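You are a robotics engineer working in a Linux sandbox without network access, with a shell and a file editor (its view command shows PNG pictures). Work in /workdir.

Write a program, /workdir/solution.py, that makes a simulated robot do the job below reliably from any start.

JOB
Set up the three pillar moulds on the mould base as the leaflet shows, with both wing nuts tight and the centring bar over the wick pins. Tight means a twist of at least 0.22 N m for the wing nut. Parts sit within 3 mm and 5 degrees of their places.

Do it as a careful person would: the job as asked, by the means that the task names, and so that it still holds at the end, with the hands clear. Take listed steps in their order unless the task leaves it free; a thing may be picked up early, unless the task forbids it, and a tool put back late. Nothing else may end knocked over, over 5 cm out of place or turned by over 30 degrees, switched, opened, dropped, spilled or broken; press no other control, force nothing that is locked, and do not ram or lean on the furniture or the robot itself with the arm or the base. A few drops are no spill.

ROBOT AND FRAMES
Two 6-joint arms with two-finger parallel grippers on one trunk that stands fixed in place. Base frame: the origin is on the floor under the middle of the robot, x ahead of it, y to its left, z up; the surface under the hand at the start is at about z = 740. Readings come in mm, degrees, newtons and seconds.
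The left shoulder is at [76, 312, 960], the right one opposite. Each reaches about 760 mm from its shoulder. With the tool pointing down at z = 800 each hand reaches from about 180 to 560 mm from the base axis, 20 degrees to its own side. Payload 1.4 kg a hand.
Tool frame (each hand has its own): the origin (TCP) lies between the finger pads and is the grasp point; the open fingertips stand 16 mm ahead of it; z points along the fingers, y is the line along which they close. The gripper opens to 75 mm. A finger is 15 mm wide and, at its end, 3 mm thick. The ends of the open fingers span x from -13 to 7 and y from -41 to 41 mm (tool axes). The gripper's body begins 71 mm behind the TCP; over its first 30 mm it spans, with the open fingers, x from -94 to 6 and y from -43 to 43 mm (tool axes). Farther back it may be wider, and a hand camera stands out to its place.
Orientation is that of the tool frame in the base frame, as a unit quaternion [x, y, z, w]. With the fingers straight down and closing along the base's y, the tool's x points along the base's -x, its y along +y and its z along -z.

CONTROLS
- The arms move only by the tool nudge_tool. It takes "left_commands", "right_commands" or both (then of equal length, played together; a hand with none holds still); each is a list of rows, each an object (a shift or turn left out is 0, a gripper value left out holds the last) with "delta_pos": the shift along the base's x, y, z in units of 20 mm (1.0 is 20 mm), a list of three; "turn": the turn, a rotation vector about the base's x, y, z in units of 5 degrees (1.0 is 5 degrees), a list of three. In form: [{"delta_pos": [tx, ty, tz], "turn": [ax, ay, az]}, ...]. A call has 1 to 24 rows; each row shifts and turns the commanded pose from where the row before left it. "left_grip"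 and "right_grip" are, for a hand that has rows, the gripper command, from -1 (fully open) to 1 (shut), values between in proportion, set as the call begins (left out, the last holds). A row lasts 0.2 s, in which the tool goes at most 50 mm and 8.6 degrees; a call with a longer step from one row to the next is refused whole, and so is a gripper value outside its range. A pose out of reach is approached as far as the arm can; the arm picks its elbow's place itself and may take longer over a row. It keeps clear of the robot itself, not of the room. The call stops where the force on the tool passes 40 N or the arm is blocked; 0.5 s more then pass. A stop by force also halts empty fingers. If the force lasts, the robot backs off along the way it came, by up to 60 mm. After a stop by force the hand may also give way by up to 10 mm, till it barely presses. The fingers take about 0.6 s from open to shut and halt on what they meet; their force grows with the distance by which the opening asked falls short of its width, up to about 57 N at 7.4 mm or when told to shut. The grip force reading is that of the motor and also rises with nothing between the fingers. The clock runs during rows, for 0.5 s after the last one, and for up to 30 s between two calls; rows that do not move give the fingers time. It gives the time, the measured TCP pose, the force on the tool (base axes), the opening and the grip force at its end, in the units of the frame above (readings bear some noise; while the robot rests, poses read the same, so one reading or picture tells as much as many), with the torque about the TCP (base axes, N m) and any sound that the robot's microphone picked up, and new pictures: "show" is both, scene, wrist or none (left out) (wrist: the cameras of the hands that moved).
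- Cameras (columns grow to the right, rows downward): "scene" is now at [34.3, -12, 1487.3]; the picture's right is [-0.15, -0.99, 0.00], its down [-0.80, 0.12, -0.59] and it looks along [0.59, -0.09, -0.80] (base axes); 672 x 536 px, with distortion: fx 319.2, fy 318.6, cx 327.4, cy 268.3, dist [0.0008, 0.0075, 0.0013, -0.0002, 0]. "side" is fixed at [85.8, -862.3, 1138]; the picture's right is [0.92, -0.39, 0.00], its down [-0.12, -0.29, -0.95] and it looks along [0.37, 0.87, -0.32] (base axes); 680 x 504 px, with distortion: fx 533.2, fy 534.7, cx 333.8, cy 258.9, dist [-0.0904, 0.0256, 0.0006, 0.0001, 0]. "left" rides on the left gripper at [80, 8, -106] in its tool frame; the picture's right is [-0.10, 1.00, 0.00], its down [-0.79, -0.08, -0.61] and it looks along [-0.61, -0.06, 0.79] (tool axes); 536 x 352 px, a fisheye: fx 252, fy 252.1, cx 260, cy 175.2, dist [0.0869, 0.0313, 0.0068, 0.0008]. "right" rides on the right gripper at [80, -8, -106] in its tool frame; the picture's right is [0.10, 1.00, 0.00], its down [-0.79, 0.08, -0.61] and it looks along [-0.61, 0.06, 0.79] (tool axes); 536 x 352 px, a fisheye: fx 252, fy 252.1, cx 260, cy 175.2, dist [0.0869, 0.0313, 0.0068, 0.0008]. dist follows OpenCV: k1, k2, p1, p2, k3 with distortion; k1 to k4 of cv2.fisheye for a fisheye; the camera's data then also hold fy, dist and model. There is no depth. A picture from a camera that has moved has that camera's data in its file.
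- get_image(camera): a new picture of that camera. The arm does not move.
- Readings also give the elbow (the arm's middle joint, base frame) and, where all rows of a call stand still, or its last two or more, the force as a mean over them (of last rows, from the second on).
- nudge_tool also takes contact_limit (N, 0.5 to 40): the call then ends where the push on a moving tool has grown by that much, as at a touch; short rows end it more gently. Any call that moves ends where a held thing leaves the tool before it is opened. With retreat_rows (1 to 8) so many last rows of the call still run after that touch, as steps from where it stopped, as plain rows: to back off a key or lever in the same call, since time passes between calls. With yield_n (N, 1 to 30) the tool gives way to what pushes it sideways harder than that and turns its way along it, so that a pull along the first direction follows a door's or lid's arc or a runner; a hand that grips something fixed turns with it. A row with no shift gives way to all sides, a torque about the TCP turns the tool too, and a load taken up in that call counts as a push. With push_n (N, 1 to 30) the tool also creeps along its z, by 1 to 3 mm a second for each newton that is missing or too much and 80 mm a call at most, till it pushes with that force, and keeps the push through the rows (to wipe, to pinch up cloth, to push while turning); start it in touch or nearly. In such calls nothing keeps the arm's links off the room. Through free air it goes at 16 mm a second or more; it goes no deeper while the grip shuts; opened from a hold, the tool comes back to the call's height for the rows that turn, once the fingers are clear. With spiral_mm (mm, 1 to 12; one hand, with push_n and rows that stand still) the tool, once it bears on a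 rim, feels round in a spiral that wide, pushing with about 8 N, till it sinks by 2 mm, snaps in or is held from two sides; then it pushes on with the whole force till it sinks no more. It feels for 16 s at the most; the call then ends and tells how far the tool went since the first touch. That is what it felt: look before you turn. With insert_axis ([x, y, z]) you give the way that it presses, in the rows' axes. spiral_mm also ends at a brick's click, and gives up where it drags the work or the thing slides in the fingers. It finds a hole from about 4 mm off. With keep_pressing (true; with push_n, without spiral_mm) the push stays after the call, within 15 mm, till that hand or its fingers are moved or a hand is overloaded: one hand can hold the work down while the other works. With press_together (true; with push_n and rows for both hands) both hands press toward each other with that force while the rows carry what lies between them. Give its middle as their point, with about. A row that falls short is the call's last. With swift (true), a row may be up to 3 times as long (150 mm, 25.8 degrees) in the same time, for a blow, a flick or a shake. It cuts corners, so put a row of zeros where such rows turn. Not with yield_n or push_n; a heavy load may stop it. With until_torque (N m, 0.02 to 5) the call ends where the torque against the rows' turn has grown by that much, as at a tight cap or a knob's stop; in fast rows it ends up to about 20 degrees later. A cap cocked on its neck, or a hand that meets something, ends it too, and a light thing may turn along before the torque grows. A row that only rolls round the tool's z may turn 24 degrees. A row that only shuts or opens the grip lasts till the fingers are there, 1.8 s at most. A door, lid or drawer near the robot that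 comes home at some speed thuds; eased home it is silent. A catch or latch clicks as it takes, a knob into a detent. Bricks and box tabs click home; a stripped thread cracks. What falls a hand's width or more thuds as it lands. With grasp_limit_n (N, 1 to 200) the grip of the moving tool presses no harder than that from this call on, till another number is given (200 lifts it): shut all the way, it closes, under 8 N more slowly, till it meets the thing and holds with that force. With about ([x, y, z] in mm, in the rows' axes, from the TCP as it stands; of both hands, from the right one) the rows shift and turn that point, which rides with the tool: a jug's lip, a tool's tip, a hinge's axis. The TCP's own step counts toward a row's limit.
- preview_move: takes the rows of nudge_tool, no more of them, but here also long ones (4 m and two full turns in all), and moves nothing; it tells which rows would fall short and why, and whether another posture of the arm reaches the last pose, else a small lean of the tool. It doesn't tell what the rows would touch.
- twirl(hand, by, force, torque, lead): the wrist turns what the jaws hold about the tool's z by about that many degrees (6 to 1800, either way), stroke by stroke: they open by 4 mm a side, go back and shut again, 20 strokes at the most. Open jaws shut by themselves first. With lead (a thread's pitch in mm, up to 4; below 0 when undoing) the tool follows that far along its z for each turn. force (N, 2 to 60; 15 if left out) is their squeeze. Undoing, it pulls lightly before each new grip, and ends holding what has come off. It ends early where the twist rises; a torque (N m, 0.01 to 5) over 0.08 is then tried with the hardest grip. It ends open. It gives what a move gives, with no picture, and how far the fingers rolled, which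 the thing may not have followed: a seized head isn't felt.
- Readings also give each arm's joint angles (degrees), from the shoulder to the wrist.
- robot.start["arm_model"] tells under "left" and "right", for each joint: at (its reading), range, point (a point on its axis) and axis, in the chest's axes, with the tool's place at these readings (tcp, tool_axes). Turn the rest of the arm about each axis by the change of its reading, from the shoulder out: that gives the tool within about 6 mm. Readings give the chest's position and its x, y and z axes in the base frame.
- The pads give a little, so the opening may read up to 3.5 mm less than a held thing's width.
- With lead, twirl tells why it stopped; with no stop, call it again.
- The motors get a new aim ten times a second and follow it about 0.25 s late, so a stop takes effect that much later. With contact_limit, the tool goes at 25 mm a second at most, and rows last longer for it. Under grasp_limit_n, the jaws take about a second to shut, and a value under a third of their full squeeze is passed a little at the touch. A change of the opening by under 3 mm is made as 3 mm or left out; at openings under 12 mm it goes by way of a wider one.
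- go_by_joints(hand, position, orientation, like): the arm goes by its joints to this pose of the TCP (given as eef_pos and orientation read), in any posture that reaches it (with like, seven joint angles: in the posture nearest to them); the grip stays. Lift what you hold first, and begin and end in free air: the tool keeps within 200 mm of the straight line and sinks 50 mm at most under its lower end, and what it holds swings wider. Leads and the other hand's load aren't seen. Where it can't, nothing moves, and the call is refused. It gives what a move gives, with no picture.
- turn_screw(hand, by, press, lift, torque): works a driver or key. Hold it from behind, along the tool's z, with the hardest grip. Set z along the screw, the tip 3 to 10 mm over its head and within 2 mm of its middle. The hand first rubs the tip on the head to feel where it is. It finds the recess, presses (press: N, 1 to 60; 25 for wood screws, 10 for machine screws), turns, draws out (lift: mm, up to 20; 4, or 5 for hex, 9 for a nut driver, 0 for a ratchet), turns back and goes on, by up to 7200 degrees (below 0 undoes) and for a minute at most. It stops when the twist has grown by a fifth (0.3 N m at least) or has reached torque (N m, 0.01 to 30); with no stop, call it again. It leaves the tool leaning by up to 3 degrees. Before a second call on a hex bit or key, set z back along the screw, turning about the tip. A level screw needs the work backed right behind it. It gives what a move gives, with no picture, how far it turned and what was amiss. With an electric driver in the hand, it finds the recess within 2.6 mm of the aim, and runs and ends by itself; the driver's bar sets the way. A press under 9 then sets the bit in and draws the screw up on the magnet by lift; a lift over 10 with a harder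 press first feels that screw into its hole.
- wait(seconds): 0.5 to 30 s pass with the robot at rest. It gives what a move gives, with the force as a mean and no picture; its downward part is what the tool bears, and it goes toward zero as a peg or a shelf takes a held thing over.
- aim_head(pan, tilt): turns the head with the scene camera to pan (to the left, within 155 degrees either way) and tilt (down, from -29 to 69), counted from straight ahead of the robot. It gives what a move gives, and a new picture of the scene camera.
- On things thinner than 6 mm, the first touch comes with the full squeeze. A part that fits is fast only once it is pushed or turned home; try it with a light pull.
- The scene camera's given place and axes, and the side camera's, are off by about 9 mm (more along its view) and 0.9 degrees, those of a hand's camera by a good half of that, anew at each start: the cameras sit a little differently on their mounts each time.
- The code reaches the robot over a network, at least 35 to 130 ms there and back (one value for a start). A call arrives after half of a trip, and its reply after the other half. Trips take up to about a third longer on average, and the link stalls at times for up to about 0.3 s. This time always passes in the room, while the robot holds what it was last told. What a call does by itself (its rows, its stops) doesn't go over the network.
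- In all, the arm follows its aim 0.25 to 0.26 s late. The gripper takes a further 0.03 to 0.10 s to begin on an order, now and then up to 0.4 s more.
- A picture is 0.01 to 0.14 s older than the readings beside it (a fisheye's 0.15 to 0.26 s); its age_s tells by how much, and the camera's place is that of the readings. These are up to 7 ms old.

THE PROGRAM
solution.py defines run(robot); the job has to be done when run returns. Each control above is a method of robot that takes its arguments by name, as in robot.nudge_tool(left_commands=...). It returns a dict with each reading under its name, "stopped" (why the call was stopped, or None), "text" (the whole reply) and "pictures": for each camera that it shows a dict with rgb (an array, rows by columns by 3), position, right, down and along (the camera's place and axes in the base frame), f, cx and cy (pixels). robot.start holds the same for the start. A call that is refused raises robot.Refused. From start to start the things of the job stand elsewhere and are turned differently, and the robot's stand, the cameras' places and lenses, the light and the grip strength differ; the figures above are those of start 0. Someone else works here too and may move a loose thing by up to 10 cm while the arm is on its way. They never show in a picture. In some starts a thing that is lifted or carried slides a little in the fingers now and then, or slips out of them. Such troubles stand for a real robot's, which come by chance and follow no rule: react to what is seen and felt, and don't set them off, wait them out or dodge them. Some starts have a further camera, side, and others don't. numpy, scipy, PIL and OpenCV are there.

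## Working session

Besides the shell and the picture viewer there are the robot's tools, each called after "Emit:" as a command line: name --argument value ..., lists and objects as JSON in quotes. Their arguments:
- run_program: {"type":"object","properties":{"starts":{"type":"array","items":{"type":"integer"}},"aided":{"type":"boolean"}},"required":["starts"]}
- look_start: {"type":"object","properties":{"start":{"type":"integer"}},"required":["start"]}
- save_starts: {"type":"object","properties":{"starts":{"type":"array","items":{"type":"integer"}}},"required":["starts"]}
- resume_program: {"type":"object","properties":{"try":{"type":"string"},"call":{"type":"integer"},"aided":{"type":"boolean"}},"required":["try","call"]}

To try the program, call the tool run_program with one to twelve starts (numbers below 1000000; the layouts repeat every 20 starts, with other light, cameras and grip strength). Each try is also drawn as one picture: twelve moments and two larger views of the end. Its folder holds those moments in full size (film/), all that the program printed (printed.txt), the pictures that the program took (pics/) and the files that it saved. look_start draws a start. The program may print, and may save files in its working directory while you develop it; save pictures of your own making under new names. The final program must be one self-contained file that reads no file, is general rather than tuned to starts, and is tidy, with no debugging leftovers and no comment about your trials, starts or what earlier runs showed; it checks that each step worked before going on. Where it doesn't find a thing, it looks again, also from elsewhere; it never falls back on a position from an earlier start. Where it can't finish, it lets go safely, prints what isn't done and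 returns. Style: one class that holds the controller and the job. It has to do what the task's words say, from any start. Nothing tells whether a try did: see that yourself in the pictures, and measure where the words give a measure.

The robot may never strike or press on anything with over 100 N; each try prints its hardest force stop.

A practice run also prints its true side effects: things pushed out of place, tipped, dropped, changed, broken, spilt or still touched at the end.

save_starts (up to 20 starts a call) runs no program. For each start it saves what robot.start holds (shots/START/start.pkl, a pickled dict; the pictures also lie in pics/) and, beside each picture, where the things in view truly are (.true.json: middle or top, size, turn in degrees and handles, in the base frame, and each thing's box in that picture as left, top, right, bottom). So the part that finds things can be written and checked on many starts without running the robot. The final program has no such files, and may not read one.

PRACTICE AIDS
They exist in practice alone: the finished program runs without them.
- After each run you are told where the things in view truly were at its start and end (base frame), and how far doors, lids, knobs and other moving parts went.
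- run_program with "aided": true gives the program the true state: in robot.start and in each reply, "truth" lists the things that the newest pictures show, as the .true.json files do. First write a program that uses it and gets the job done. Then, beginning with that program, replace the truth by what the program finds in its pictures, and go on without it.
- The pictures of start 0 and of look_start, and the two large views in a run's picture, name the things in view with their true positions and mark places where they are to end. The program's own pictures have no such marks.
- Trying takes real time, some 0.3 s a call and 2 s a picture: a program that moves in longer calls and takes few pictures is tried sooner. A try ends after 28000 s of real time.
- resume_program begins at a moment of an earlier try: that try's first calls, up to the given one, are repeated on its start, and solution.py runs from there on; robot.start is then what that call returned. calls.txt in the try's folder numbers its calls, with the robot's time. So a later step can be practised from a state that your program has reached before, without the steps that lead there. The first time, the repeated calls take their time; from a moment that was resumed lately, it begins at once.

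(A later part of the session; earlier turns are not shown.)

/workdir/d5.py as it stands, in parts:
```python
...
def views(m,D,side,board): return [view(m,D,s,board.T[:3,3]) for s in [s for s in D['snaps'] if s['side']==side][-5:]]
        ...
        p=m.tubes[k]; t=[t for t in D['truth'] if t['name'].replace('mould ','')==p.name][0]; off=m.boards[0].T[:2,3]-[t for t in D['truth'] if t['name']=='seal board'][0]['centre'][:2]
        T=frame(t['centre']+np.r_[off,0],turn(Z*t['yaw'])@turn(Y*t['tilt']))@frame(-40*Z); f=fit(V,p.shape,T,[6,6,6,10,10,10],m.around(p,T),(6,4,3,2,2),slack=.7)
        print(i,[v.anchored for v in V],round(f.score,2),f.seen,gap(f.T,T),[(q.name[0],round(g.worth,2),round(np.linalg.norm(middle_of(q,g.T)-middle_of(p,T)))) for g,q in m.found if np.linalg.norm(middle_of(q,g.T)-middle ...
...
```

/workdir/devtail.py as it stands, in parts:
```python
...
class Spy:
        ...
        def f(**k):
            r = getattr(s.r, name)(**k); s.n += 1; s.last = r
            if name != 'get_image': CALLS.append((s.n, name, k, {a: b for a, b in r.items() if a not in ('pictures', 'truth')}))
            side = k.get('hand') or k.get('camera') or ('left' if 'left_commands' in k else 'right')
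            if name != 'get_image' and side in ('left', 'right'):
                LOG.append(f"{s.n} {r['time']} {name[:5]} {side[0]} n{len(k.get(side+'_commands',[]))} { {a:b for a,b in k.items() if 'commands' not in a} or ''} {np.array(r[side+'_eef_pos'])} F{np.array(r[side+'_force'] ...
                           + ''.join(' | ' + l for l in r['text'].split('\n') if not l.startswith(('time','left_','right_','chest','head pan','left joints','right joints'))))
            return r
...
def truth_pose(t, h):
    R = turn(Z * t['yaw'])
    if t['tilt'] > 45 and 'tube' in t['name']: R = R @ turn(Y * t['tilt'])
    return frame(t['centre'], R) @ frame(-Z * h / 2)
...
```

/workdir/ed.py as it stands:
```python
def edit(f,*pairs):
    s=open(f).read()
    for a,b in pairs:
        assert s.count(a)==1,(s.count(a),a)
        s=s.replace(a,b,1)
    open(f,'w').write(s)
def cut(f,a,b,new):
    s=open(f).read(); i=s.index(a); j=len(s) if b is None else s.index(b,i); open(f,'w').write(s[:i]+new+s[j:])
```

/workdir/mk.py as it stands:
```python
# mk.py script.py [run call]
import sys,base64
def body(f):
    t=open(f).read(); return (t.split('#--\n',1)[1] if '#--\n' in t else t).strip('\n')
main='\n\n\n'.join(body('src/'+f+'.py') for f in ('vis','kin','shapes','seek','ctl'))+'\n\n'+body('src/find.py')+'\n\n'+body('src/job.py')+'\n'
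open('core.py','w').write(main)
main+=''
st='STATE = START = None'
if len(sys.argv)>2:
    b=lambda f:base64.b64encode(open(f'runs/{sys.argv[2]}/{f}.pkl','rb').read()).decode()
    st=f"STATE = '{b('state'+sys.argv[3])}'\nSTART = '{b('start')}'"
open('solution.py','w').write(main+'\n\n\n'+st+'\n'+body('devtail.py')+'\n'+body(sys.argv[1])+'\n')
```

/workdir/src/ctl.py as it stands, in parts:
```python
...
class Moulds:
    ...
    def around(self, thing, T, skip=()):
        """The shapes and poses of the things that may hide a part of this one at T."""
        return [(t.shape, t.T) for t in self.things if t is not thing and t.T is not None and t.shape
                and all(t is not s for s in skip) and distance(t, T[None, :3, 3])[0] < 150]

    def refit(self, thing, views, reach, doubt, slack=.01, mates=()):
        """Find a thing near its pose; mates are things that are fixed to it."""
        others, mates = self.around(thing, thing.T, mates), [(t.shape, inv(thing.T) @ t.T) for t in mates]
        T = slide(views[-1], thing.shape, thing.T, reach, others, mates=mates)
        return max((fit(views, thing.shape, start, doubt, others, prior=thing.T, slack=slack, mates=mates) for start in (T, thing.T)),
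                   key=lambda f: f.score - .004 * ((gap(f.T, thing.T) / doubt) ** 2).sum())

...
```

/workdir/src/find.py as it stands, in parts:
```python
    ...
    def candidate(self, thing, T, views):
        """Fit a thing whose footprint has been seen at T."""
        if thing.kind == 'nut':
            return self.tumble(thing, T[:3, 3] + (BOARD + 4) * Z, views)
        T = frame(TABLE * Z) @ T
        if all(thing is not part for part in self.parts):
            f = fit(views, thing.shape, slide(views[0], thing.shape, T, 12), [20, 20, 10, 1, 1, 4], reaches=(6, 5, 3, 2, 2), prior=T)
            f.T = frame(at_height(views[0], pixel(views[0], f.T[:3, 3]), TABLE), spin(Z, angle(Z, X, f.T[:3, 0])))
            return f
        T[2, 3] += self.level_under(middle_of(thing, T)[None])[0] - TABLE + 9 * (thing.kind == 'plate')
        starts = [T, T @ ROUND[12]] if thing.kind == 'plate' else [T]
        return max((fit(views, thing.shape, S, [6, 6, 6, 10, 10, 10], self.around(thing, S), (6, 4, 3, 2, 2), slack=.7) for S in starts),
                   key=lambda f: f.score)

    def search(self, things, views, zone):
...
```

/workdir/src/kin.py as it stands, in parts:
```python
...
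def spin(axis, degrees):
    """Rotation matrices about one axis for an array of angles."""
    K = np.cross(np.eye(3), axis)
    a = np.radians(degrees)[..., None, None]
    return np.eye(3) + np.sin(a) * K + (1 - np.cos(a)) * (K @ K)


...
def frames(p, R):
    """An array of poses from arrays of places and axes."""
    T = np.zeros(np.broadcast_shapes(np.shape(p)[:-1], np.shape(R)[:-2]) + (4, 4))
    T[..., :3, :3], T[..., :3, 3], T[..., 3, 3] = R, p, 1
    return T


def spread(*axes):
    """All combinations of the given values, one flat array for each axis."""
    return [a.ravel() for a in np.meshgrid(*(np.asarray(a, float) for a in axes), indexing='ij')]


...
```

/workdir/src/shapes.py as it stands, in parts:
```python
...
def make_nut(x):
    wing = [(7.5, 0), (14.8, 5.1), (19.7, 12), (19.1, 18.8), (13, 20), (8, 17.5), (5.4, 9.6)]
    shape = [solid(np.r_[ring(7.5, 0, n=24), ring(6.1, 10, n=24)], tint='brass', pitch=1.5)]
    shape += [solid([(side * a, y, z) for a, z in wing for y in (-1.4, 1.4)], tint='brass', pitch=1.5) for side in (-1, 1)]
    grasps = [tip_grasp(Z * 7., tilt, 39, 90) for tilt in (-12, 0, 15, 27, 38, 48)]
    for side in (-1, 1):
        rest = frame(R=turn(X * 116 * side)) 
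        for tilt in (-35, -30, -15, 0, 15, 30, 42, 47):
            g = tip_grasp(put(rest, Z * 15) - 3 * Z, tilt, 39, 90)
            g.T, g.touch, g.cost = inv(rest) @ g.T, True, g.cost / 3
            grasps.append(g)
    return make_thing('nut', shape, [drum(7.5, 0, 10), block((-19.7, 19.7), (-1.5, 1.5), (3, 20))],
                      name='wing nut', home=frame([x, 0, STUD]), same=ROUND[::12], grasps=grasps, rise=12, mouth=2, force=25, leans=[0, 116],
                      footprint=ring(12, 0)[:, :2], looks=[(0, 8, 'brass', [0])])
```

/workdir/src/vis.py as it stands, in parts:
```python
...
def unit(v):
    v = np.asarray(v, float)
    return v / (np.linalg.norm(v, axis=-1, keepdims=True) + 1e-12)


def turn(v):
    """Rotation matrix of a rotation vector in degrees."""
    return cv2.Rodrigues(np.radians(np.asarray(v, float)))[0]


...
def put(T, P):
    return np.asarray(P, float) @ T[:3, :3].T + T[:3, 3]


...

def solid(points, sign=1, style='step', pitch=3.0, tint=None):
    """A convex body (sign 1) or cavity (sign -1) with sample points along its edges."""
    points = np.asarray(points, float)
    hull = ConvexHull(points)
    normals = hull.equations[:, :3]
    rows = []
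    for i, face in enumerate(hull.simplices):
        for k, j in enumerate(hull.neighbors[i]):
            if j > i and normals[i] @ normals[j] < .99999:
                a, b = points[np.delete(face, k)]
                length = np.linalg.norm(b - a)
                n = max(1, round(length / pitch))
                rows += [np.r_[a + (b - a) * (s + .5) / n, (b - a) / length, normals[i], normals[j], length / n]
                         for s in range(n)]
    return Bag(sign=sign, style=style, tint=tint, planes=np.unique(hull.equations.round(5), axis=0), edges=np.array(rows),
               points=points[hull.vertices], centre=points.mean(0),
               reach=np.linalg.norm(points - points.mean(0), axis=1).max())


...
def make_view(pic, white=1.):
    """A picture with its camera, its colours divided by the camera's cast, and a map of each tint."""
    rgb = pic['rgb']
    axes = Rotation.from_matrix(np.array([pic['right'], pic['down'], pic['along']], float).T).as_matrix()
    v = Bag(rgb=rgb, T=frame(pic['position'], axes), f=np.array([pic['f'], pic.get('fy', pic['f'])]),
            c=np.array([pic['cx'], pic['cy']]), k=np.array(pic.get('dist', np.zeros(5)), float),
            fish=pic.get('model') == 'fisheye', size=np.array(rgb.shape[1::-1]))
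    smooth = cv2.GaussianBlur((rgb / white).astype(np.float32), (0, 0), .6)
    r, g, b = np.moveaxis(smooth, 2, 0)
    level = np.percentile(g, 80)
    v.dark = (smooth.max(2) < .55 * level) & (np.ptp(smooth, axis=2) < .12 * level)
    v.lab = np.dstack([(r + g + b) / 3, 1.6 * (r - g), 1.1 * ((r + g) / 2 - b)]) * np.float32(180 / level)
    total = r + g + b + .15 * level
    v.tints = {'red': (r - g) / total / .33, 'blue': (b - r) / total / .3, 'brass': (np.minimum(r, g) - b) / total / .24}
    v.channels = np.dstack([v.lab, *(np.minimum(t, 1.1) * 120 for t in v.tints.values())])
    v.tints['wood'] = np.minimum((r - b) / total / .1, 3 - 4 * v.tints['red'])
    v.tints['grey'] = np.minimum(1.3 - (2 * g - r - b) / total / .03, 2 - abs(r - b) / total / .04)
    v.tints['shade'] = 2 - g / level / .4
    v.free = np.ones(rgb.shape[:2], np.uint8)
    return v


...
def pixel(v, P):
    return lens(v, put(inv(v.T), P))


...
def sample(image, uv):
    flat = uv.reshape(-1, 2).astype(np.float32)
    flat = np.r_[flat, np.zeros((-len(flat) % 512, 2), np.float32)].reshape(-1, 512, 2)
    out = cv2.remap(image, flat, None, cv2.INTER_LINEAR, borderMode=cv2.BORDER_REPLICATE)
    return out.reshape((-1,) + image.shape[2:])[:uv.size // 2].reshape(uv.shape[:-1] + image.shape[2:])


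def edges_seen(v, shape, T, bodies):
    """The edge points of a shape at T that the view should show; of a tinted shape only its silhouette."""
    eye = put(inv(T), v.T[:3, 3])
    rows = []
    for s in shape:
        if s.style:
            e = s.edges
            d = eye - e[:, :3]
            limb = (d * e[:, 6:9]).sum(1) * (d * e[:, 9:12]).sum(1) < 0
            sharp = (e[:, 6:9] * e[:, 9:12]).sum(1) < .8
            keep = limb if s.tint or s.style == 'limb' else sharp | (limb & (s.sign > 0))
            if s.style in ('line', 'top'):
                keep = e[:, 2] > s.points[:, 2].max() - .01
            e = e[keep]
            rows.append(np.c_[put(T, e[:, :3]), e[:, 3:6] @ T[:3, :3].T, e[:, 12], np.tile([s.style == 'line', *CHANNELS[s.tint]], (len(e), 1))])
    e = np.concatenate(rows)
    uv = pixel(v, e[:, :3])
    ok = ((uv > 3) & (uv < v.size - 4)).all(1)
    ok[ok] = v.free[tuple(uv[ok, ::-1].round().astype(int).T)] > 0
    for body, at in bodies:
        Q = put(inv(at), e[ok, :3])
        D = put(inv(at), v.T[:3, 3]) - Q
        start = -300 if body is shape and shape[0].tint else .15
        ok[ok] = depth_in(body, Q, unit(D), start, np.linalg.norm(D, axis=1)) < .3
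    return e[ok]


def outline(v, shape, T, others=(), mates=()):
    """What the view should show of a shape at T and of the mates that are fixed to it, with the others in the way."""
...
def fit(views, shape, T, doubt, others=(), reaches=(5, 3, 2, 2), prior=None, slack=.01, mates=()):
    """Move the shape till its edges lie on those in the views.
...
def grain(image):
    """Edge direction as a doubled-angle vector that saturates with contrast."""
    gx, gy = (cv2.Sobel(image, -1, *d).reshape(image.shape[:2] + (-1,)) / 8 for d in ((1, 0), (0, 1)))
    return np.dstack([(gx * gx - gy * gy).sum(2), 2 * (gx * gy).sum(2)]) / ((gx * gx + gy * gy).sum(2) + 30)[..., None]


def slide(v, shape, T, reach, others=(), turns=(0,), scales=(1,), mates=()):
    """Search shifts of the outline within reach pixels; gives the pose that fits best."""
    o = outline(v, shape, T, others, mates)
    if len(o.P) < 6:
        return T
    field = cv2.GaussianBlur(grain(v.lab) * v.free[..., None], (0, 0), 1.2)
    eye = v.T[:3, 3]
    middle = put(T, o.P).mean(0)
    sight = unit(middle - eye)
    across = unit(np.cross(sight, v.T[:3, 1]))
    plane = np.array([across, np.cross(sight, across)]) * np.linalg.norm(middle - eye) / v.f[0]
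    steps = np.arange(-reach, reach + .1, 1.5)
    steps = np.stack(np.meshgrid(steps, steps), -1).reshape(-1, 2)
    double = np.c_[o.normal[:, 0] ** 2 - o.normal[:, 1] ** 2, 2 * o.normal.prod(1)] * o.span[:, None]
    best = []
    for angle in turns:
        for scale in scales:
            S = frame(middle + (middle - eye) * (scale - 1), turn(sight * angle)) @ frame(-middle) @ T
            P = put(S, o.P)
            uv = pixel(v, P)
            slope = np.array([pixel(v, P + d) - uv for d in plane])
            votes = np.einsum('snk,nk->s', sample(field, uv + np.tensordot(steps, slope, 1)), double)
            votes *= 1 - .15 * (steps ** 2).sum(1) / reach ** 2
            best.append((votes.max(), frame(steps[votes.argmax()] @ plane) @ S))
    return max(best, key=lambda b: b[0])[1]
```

View /workdir/v/a.png

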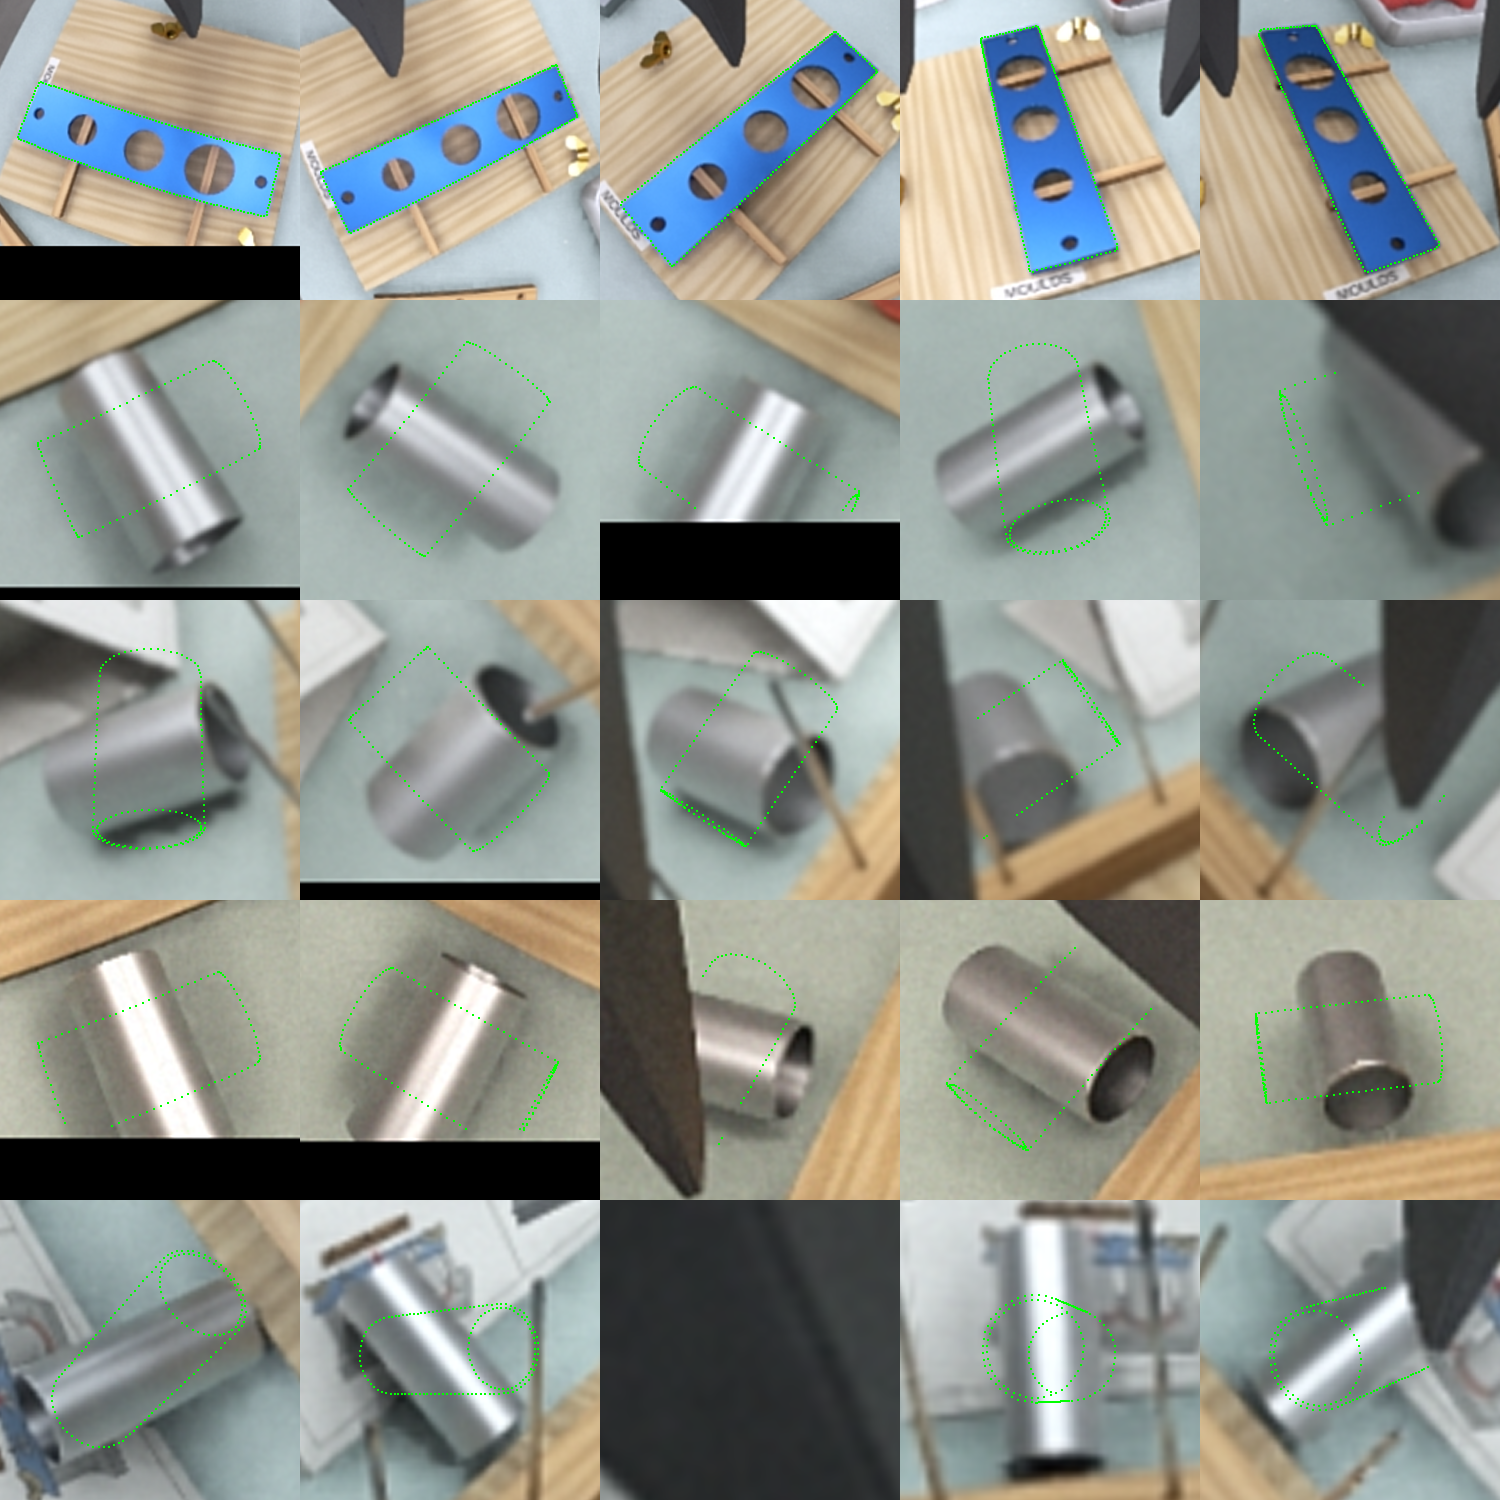

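```bash
cd /workdir && python - <<'EOF'
from ed import *
edit('src/vis.py',("            keep = limb if s.tint or s.style == 'limb' else sharp | (limb & (s.sign > 0))\n",
"            keep = sharp & ~limb if s.tint and s.sign < 0 else limb if s.tint or s.style == 'limb' else sharp | (limb & (s.sign > 0))\n"),
("    v.tints['shade'] =","    v.tints['gold'] = (v.tints['brass'] - .55) / .25\n    v.tints['shade'] ="))
edit('src/shapes.py',("looks=[(0, 8, 'brass', [0])]","looks=[(0, 8, 'gold', [0])]"))
edit('d5.py',("turn(Z*t['yaw'])@turn(Y*t['tilt'])","turn(Z*t['yaw'])@turn((X if t['tilt']>80 else -Y)*t['tilt'])"))
edit('devtail.py',("R = R @ turn(Y * t['tilt'])","R = R @ turn((X if t['tilt'] > 80 else -Y) * t['tilt'])"))
EOF
python mk.py s12.py; python d5.py
```

```text
[(np.float64(0.77), 0), (np.float64(0.41), 0), (np.float64(0.27), 0), (np.float64(0.28), 0)]
10 [np.True_, np.True_, np.True_, np.True_, np.True_] 0.6 964.571753876051 [ 1.3  0.7 -0.5  0.2  0.6  0.1] [('l', np.float64(0.43), 20), ('m', np.float64(0.45), 12), ('s', np.float64(0.61), 8), ('l', np.float64(0.33), 26), ('l', np.float64(0.29), 27), ('m', np.float64(0.37), 20), ('m', np.float64(0.34), 21), ('s', np.float64(0.46), 14)]
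10 [np.True_, np.True_, np.True_, np.True_, np.True_] 0.67 896.1382851031996 [ 1.4 -1.1 -1.4 -4.5 -0.1  0.1] [('l', np.float64(0.44), 11), ('m', np.float64(0.45), 15), ('s', np.float64(0.42), 16), ('l', np.float64(0.29), 16), ('m', np.float64(0.3), 22), ('s', np.float64(0.34), 17)]
18 [np.True_, np.True_, np.True_, np.True_, np.True_] 0.65 908.9109056836401 [ 1.6  0.7  0.2  0.8 -5.6 -0.3] [('m', np.float64(0.4), 11), ('s', np.float64(0.57), 7), ('l', np.float64(0.4), 22), ('m', np.float64(0.47), 23), ('s', np.float64(0.4), 19)]
5 [np.True_, np.True_, np.True_, np.True_, np.True_] 0.67 587.1063821480162 [ 1.   2.3 -0.1 -1.5  0.  -3. ] [('s', np.float64(0.53), 20), ('s', np.float64(0.57), 4)]
```

View /workdir/v/a.png

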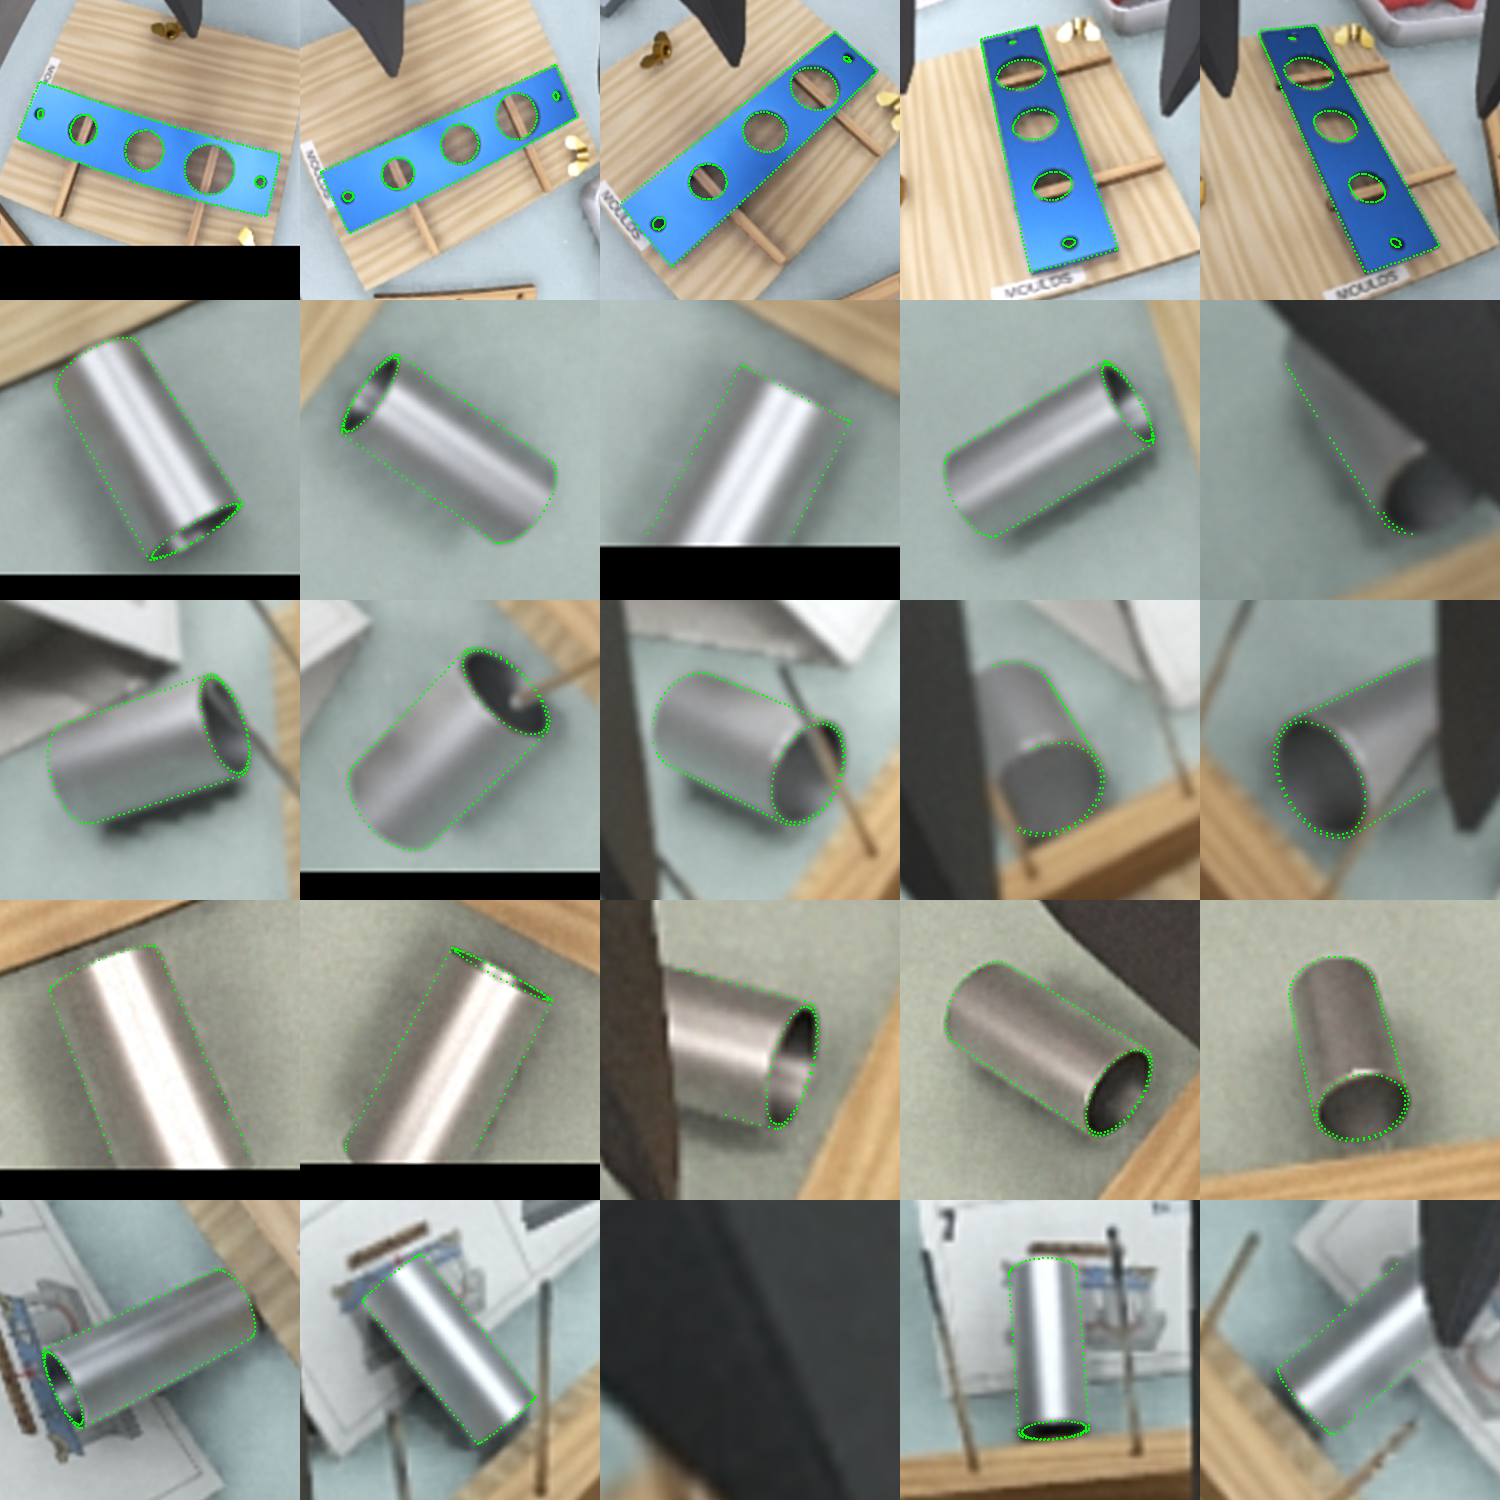

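```bash
cd /workdir && python - <<'EOF'
from ed import *
cut('src/vis.py','def slide',None,'''def slide(views, shape, T, reach, others=(), mates=(), turns=(0,), level=False):
    """Try shifts within reach pixels, across the line of sight or on the level; gives the pose that the views bear out best."""
    outlines = [outline(v, shape, T, others, mates) for v in views]
    P = np.concatenate([o.P for o in outlines])
    if len(P) < 6:
        return T
    middle, last = put(T, P).mean(0), views[-1]
    axis = Z if level else unit(middle - last.T[:3, 3])
    across = unit(np.cross(axis, X if level else last.T[:3, 1]))
    a, b, spins = spread(*[np.arange(-reach, reach + .1, 1.5)] * 2, turns)
    R = spin(axis, spins)
    shifts = (np.outer(a, across) + np.outer(b, np.cross(axis, across))) * np.linalg.norm(middle - last.T[:3, 3]) / last.f[0]
    poses, votes = frames(middle + shifts - R @ middle, R) @ T, 0
    for v, o in zip(views, outlines):
        if len(o.P):
            if not hasattr(v, 'grain'):
                v.grain = cv2.GaussianBlur(grain(v.lab) * v.free[..., None], (0, 0), 1.2)
            doubled = np.c_[o.normal[:, 0] ** 2 - o.normal[:, 1] ** 2, 2 * o.normal.prod(1)] * o.span[:, None]
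            uv = pixel(v, o.P @ poses[:, :3, :3].swapaxes(1, 2) + poses[:, None, :3, 3])
            votes = votes + np.einsum('snk,nk->s', sample(v.grain, uv), doubled)
    return poses[np.argmax(votes * (1 - .15 * (a * a + b * b) / reach ** 2))]
''')
k=open('src/kin.py').read()
def take(name):
    global k
    i=k.index('def '+name+'('); j=k.index('\n\n\ndef ',i) if '\n\n\n@' not in k[i:k.index('\n\n\ndef ',i)] else k.index('\n\n\n@',i)
    t=k[i:j+3]; k=k[:i]+k[j+3:]; return t
moved=''.join(take(n) for n in ('spin','angle','wrap','frames','spread'))
open('src/kin.py','w').write(k)
edit('src/vis.py',('def solid(',moved+'def solid('))
edit('src/ctl.py',("slide(views[-1], thing.shape, thing.T, reach, others, mates=mates)","slide(views, thing.shape, thing.T, reach, others, mates)"))
edit('src/find.py',("slide(views[0], thing.shape, T, 12)","slide(views, thing.shape, T, 12)"),
("""        return max((fit(views, thing.shape, S, [6, 6, 6, 10, 10, 10], self.around(thing, S), (6, 4, 3, 2, 2), slack=.7) for S in starts),
                   key=lambda f: f.score)
""","""        others = self.around(thing, T)
        return max((fit(views, thing.shape, slide(views, thing.shape, S, 12, others, turns=(-8, 0, 8), level=True), [4, 4, 4, 6, 6, 6],
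                        others, (4, 3, 3, 2, 2), slack=.7) for S in starts), key=lambda f: f.score)
"""))
EOF
python mk.py s12.py;  (python d4.py 0 1 2 3 4 5 6 7 8 9 > tmp/a.txt 2>&1 &  python d4.py 10 11 12 13 14 15 16 17 18 19 > tmp/b.txt 2>&1; wait); cat tmp/a.txt tmp/b.txt
```

```text
0 21 se 1.02 e2 se 1.09 e1 se 0.99 e6 tu 0.86 e3 tu 0.93 e4 tu 0.85 e2 pl 1.00 e2 **wing nut LOST** [423.0, -222.0, 748.0] t92 **wing nut LOST** [423.0, -222.0, 748.0] t92 ba 0.90 e2 | false se 0.32 tu 0.66 pl 0.64 nu 0.53 ba 0.70
1 21 se 1.02 e1 se 1.00 e1 se 0.98 e4 tu 0.82 e1 tu 0.82 e1 tu 0.88 e1 pl 1.00 e2 nu 0.93 e1 nu 0.77 e1 ba 1.09 e2 | false se 0.29 tu 0.54 pl 0.66 nu 0.21 ba 0.66
2 21 se 1.02 e3 se 1.00 e3 **se 0.79 e8 t6/20 y0** tu 0.84 e3 tu 0.83 e4 tu 0.80 e2 pl 0.89 e2 **wing nut LOST** [405.0, -272.0, 749.0] t80 **wing nut LOST** [405.0, -272.0, 749.0] t80 ba 0.94 e3 | false se 0.25 tu 0.57 pl 0.60 nu 0.46 ba 0.64
3 22 se 1.04 e2 se 0.92 e1 se 1.03 e1 tu 0.90 e1 tu 0.92 e3 tu 0.91 e1 pl 0.95 e3 **wing nut LOST** [396.0, -319.0, 746.0] t116 **wing nut LOST** [396.0, -319.0, 746.0] t116 ba 1.02 e3 | false se 0.33 tu 0.59 pl 0.64 nu 0.49 ba 0.63
4 21 se 1.06 e4 se 1.02 e2 se 1.02 e3 tu 0.85 e2 tu 0.88 e2 tu 0.84 e2 pl 0.97 e4 **wing nut LOST** [402.0, -328.0, 755.0] t116 **wing nut LOST** [402.0, -328.0, 755.0] t116 ba 0.98 e5 | false se 0.32 tu 0.58 pl 0.50 nu 0.57 ba 0.63
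5 22 se 1.07 e2 se 1.00 e3 se 0.92 e3 tu 0.87 e1 tu 0.89 e2 tu 0.80 e2 pl 0.99 e3 nu 0.91 e2 **wing nut LOST** [393.0, -303.0, 755.0] t116 ba 1.04 e3 | false se 0.35 tu 0.69 pl 0.63 nu 0.20 ba 0.65
6 22 se 1.08 e2 **se 1.01 e2 t13/0 y0** **se 0.97 e4 t6/18 y0** tu 0.77 e2 tu 0.81 e3 tu 0.84 e2 pl 0.93 e3 **wing nut LOST** [377.0, -303.0, 755.0] t116 **wing nut LOST** [377.0, -303.0, 755.0] t116 ba 1.00 e3 | false se 0.27 tu 0.59 pl 0.62 nu 0.38 ba 0.64
7 22 se 1.09 e4 se 0.94 e6 **se 0.93 e6 t4/21 y0** tu 0.84 e1 tu 0.81 e2 tu 0.87 e1 pl 0.98 e2 nu 0.66 e2 **wing nut LOST** [287.0, -341.0, 755.0] t116 ba 0.95 e3 | false se 0.26 tu 0.64 pl 0.65 nu 0.47 ba 0.70
8 22 se 1.05 e3 se 0.99 e1 se 0.95 e6 tu 0.88 e3 tu 0.93 e1 tu 0.91 e3 pl 0.99 e2 **wing nut LOST** [396.0, -360.0, 755.0] t116 **wing nut LOST** [396.0, -360.0, 755.0] t116 ba 1.06 e2 | false se 0.35 tu 0.59 pl 0.65 nu 0.43 ba 0.67
9 21 se 1.03 e5 se 0.95 e4 **se 1.00 e3 t7/21 y0** tu 0.85 e3 tu 0.84 e4 **tu 0.72 e8 t89/90 y0** pl 1.01 e2 **wing nut LOST** [319.0, -454.0, 748.0] t135 **wing nut LOST** [319.0, -454.0, 748.0] t135 ba 0.86 e3 | false se 0.31 tu 0.61 pl 0.63 nu 0.53 ba 0.68
10 21 se 0.92 e5 se 0.96 e5 se 1.07 e6 tu 0.80 e3 tu 0.74 e3 tu 0.73 e2 pl 0.98 e1 **wing nut LOST** [493.0, -350.0, 755.0] t116 **wing nut LOST** [493.0, -350.0, 755.0] t116 ba 1.06 e2 | false se 0.19 tu 0.58 pl 0.63 nu 0.48 ba 0.68
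11 22 se 1.03 e1 se 1.00 e1 se 0.94 e5 tu 0.80 e1 tu 0.83 e1 tu 0.93 e2 pl 0.98 e1 **wing nut LOST** [404.0, -253.0, 755.0] t116 **wing nut LOST** [404.0, -253.0, 755.0] t116 ba 0.93 e1 | false se 0.20 tu 0.58 pl 0.58 nu 0.47 ba 0.70
12 21 se 1.02 e3 se 1.00 e2 se 1.04 e4 tu 0.81 e2 tu 0.91 e4 tu 0.82 e2 pl 1.02 e4 **wing nut LOST** [372.0, -347.0, 755.0] t116 **wing nut LOST** [372.0, -347.0, 755.0] t116 ba 1.08 e5 | false se 0.30 tu 0.59 pl 0.64 nu 0.51 ba 1.06
13 21 se 1.01 e2 se 0.92 e2 se 1.01 e4 tu 0.87 e2 tu 0.84 e2 tu 0.79 e2 pl 0.98 e2 nu 0.72 e2 **wing nut LOST** [259.0, -278.0, 755.0] t116 ba 0.99 e3 | false se 0.31 tu 0.69 pl 0.62 nu 0.21 ba 0.71
14 21 se 1.03 e3 **se 0.93 e4 t6/20 y0** se 0.99 e2 tu 0.86 e2 tu 0.94 e2 tu 0.89 e2 pl 1.01 e2 nu 0.93 e1 **wing nut LOST** [493.0, -313.0, 755.0] t116 ba 1.02 e2 | false se 0.32 tu 0.60 pl 0.64 nu 0.21 ba 0.64
15 20 se 1.01 e2 se 0.95 e4 **se 0.94 e8 t7/23 y0** tu 0.84 e1 tu 0.83 e1 tu 0.93 e1 pl 0.91 e3 nu 0.83 e1 **wing nut LOST** [383.0, -347.0, 755.0] t116 ba 0.86 e4 | false se 0.28 tu 0.59 pl 0.62 nu 0.20 ba 0.73
16 22 se 1.09 e2 se 0.89 e2 **se 0.95 e4 t5/25 y0** tu 0.88 e2 tu 0.84 e2 tu 0.72 e6 pl 0.95 e2 **wing nut LOST** [491.0, -243.0, 755.0] t116 **wing nut LOST** [491.0, -243.0, 755.0] t116 ba 1.05 e2 | false se 0.22 tu 0.60 pl 0.65 nu 0.53 ba 0.65
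17 23 se 1.04 e2 se 0.92 e2 **se 0.91 e2 t14/0 y0** tu 0.80 e2 tu 0.84 e2 tu 0.83 e2 pl 1.06 e2 **wing nut LOST** [407.0, -190.0, 755.0] t95 **wing nut LOST** [407.0, -190.0, 755.0] t95 ba 1.09 e3 | false se 0.28 tu 0.69 pl 0.60 nu 0.42 ba 0.69
18 21 se 1.03 e4 se 1.06 e3 se 1.00 e2 tu 0.88 e2 tu 0.80 e3 tu 0.88 e2 pl 1.02 e1 **wing nut LOST** [522.0, -253.0, 755.0] t116 **wing nut LOST** [522.0, -253.0, 755.0] t116 ba 1.03 e3 | false se 0.31 tu 0.70 pl 0.67 nu 0.51 ba 0.68
19 21 se 1.01 e2 **se 0.97 e2 t12/0 y0** **se 0.96 e3 t12/0 y0** tu 0.71 e4 tu 0.84 e2 tu 0.77 e2 pl 0.95 e2 **wing nut LOST** [335.0, -142.0, 755.0] t116 **wing nut LOST** [335.0, -142.0, 755.0] t116 ba 1.01 e3 | false se 0.21 tu 0.56 pl 0.43 nu 0.44 ba 0.68
```

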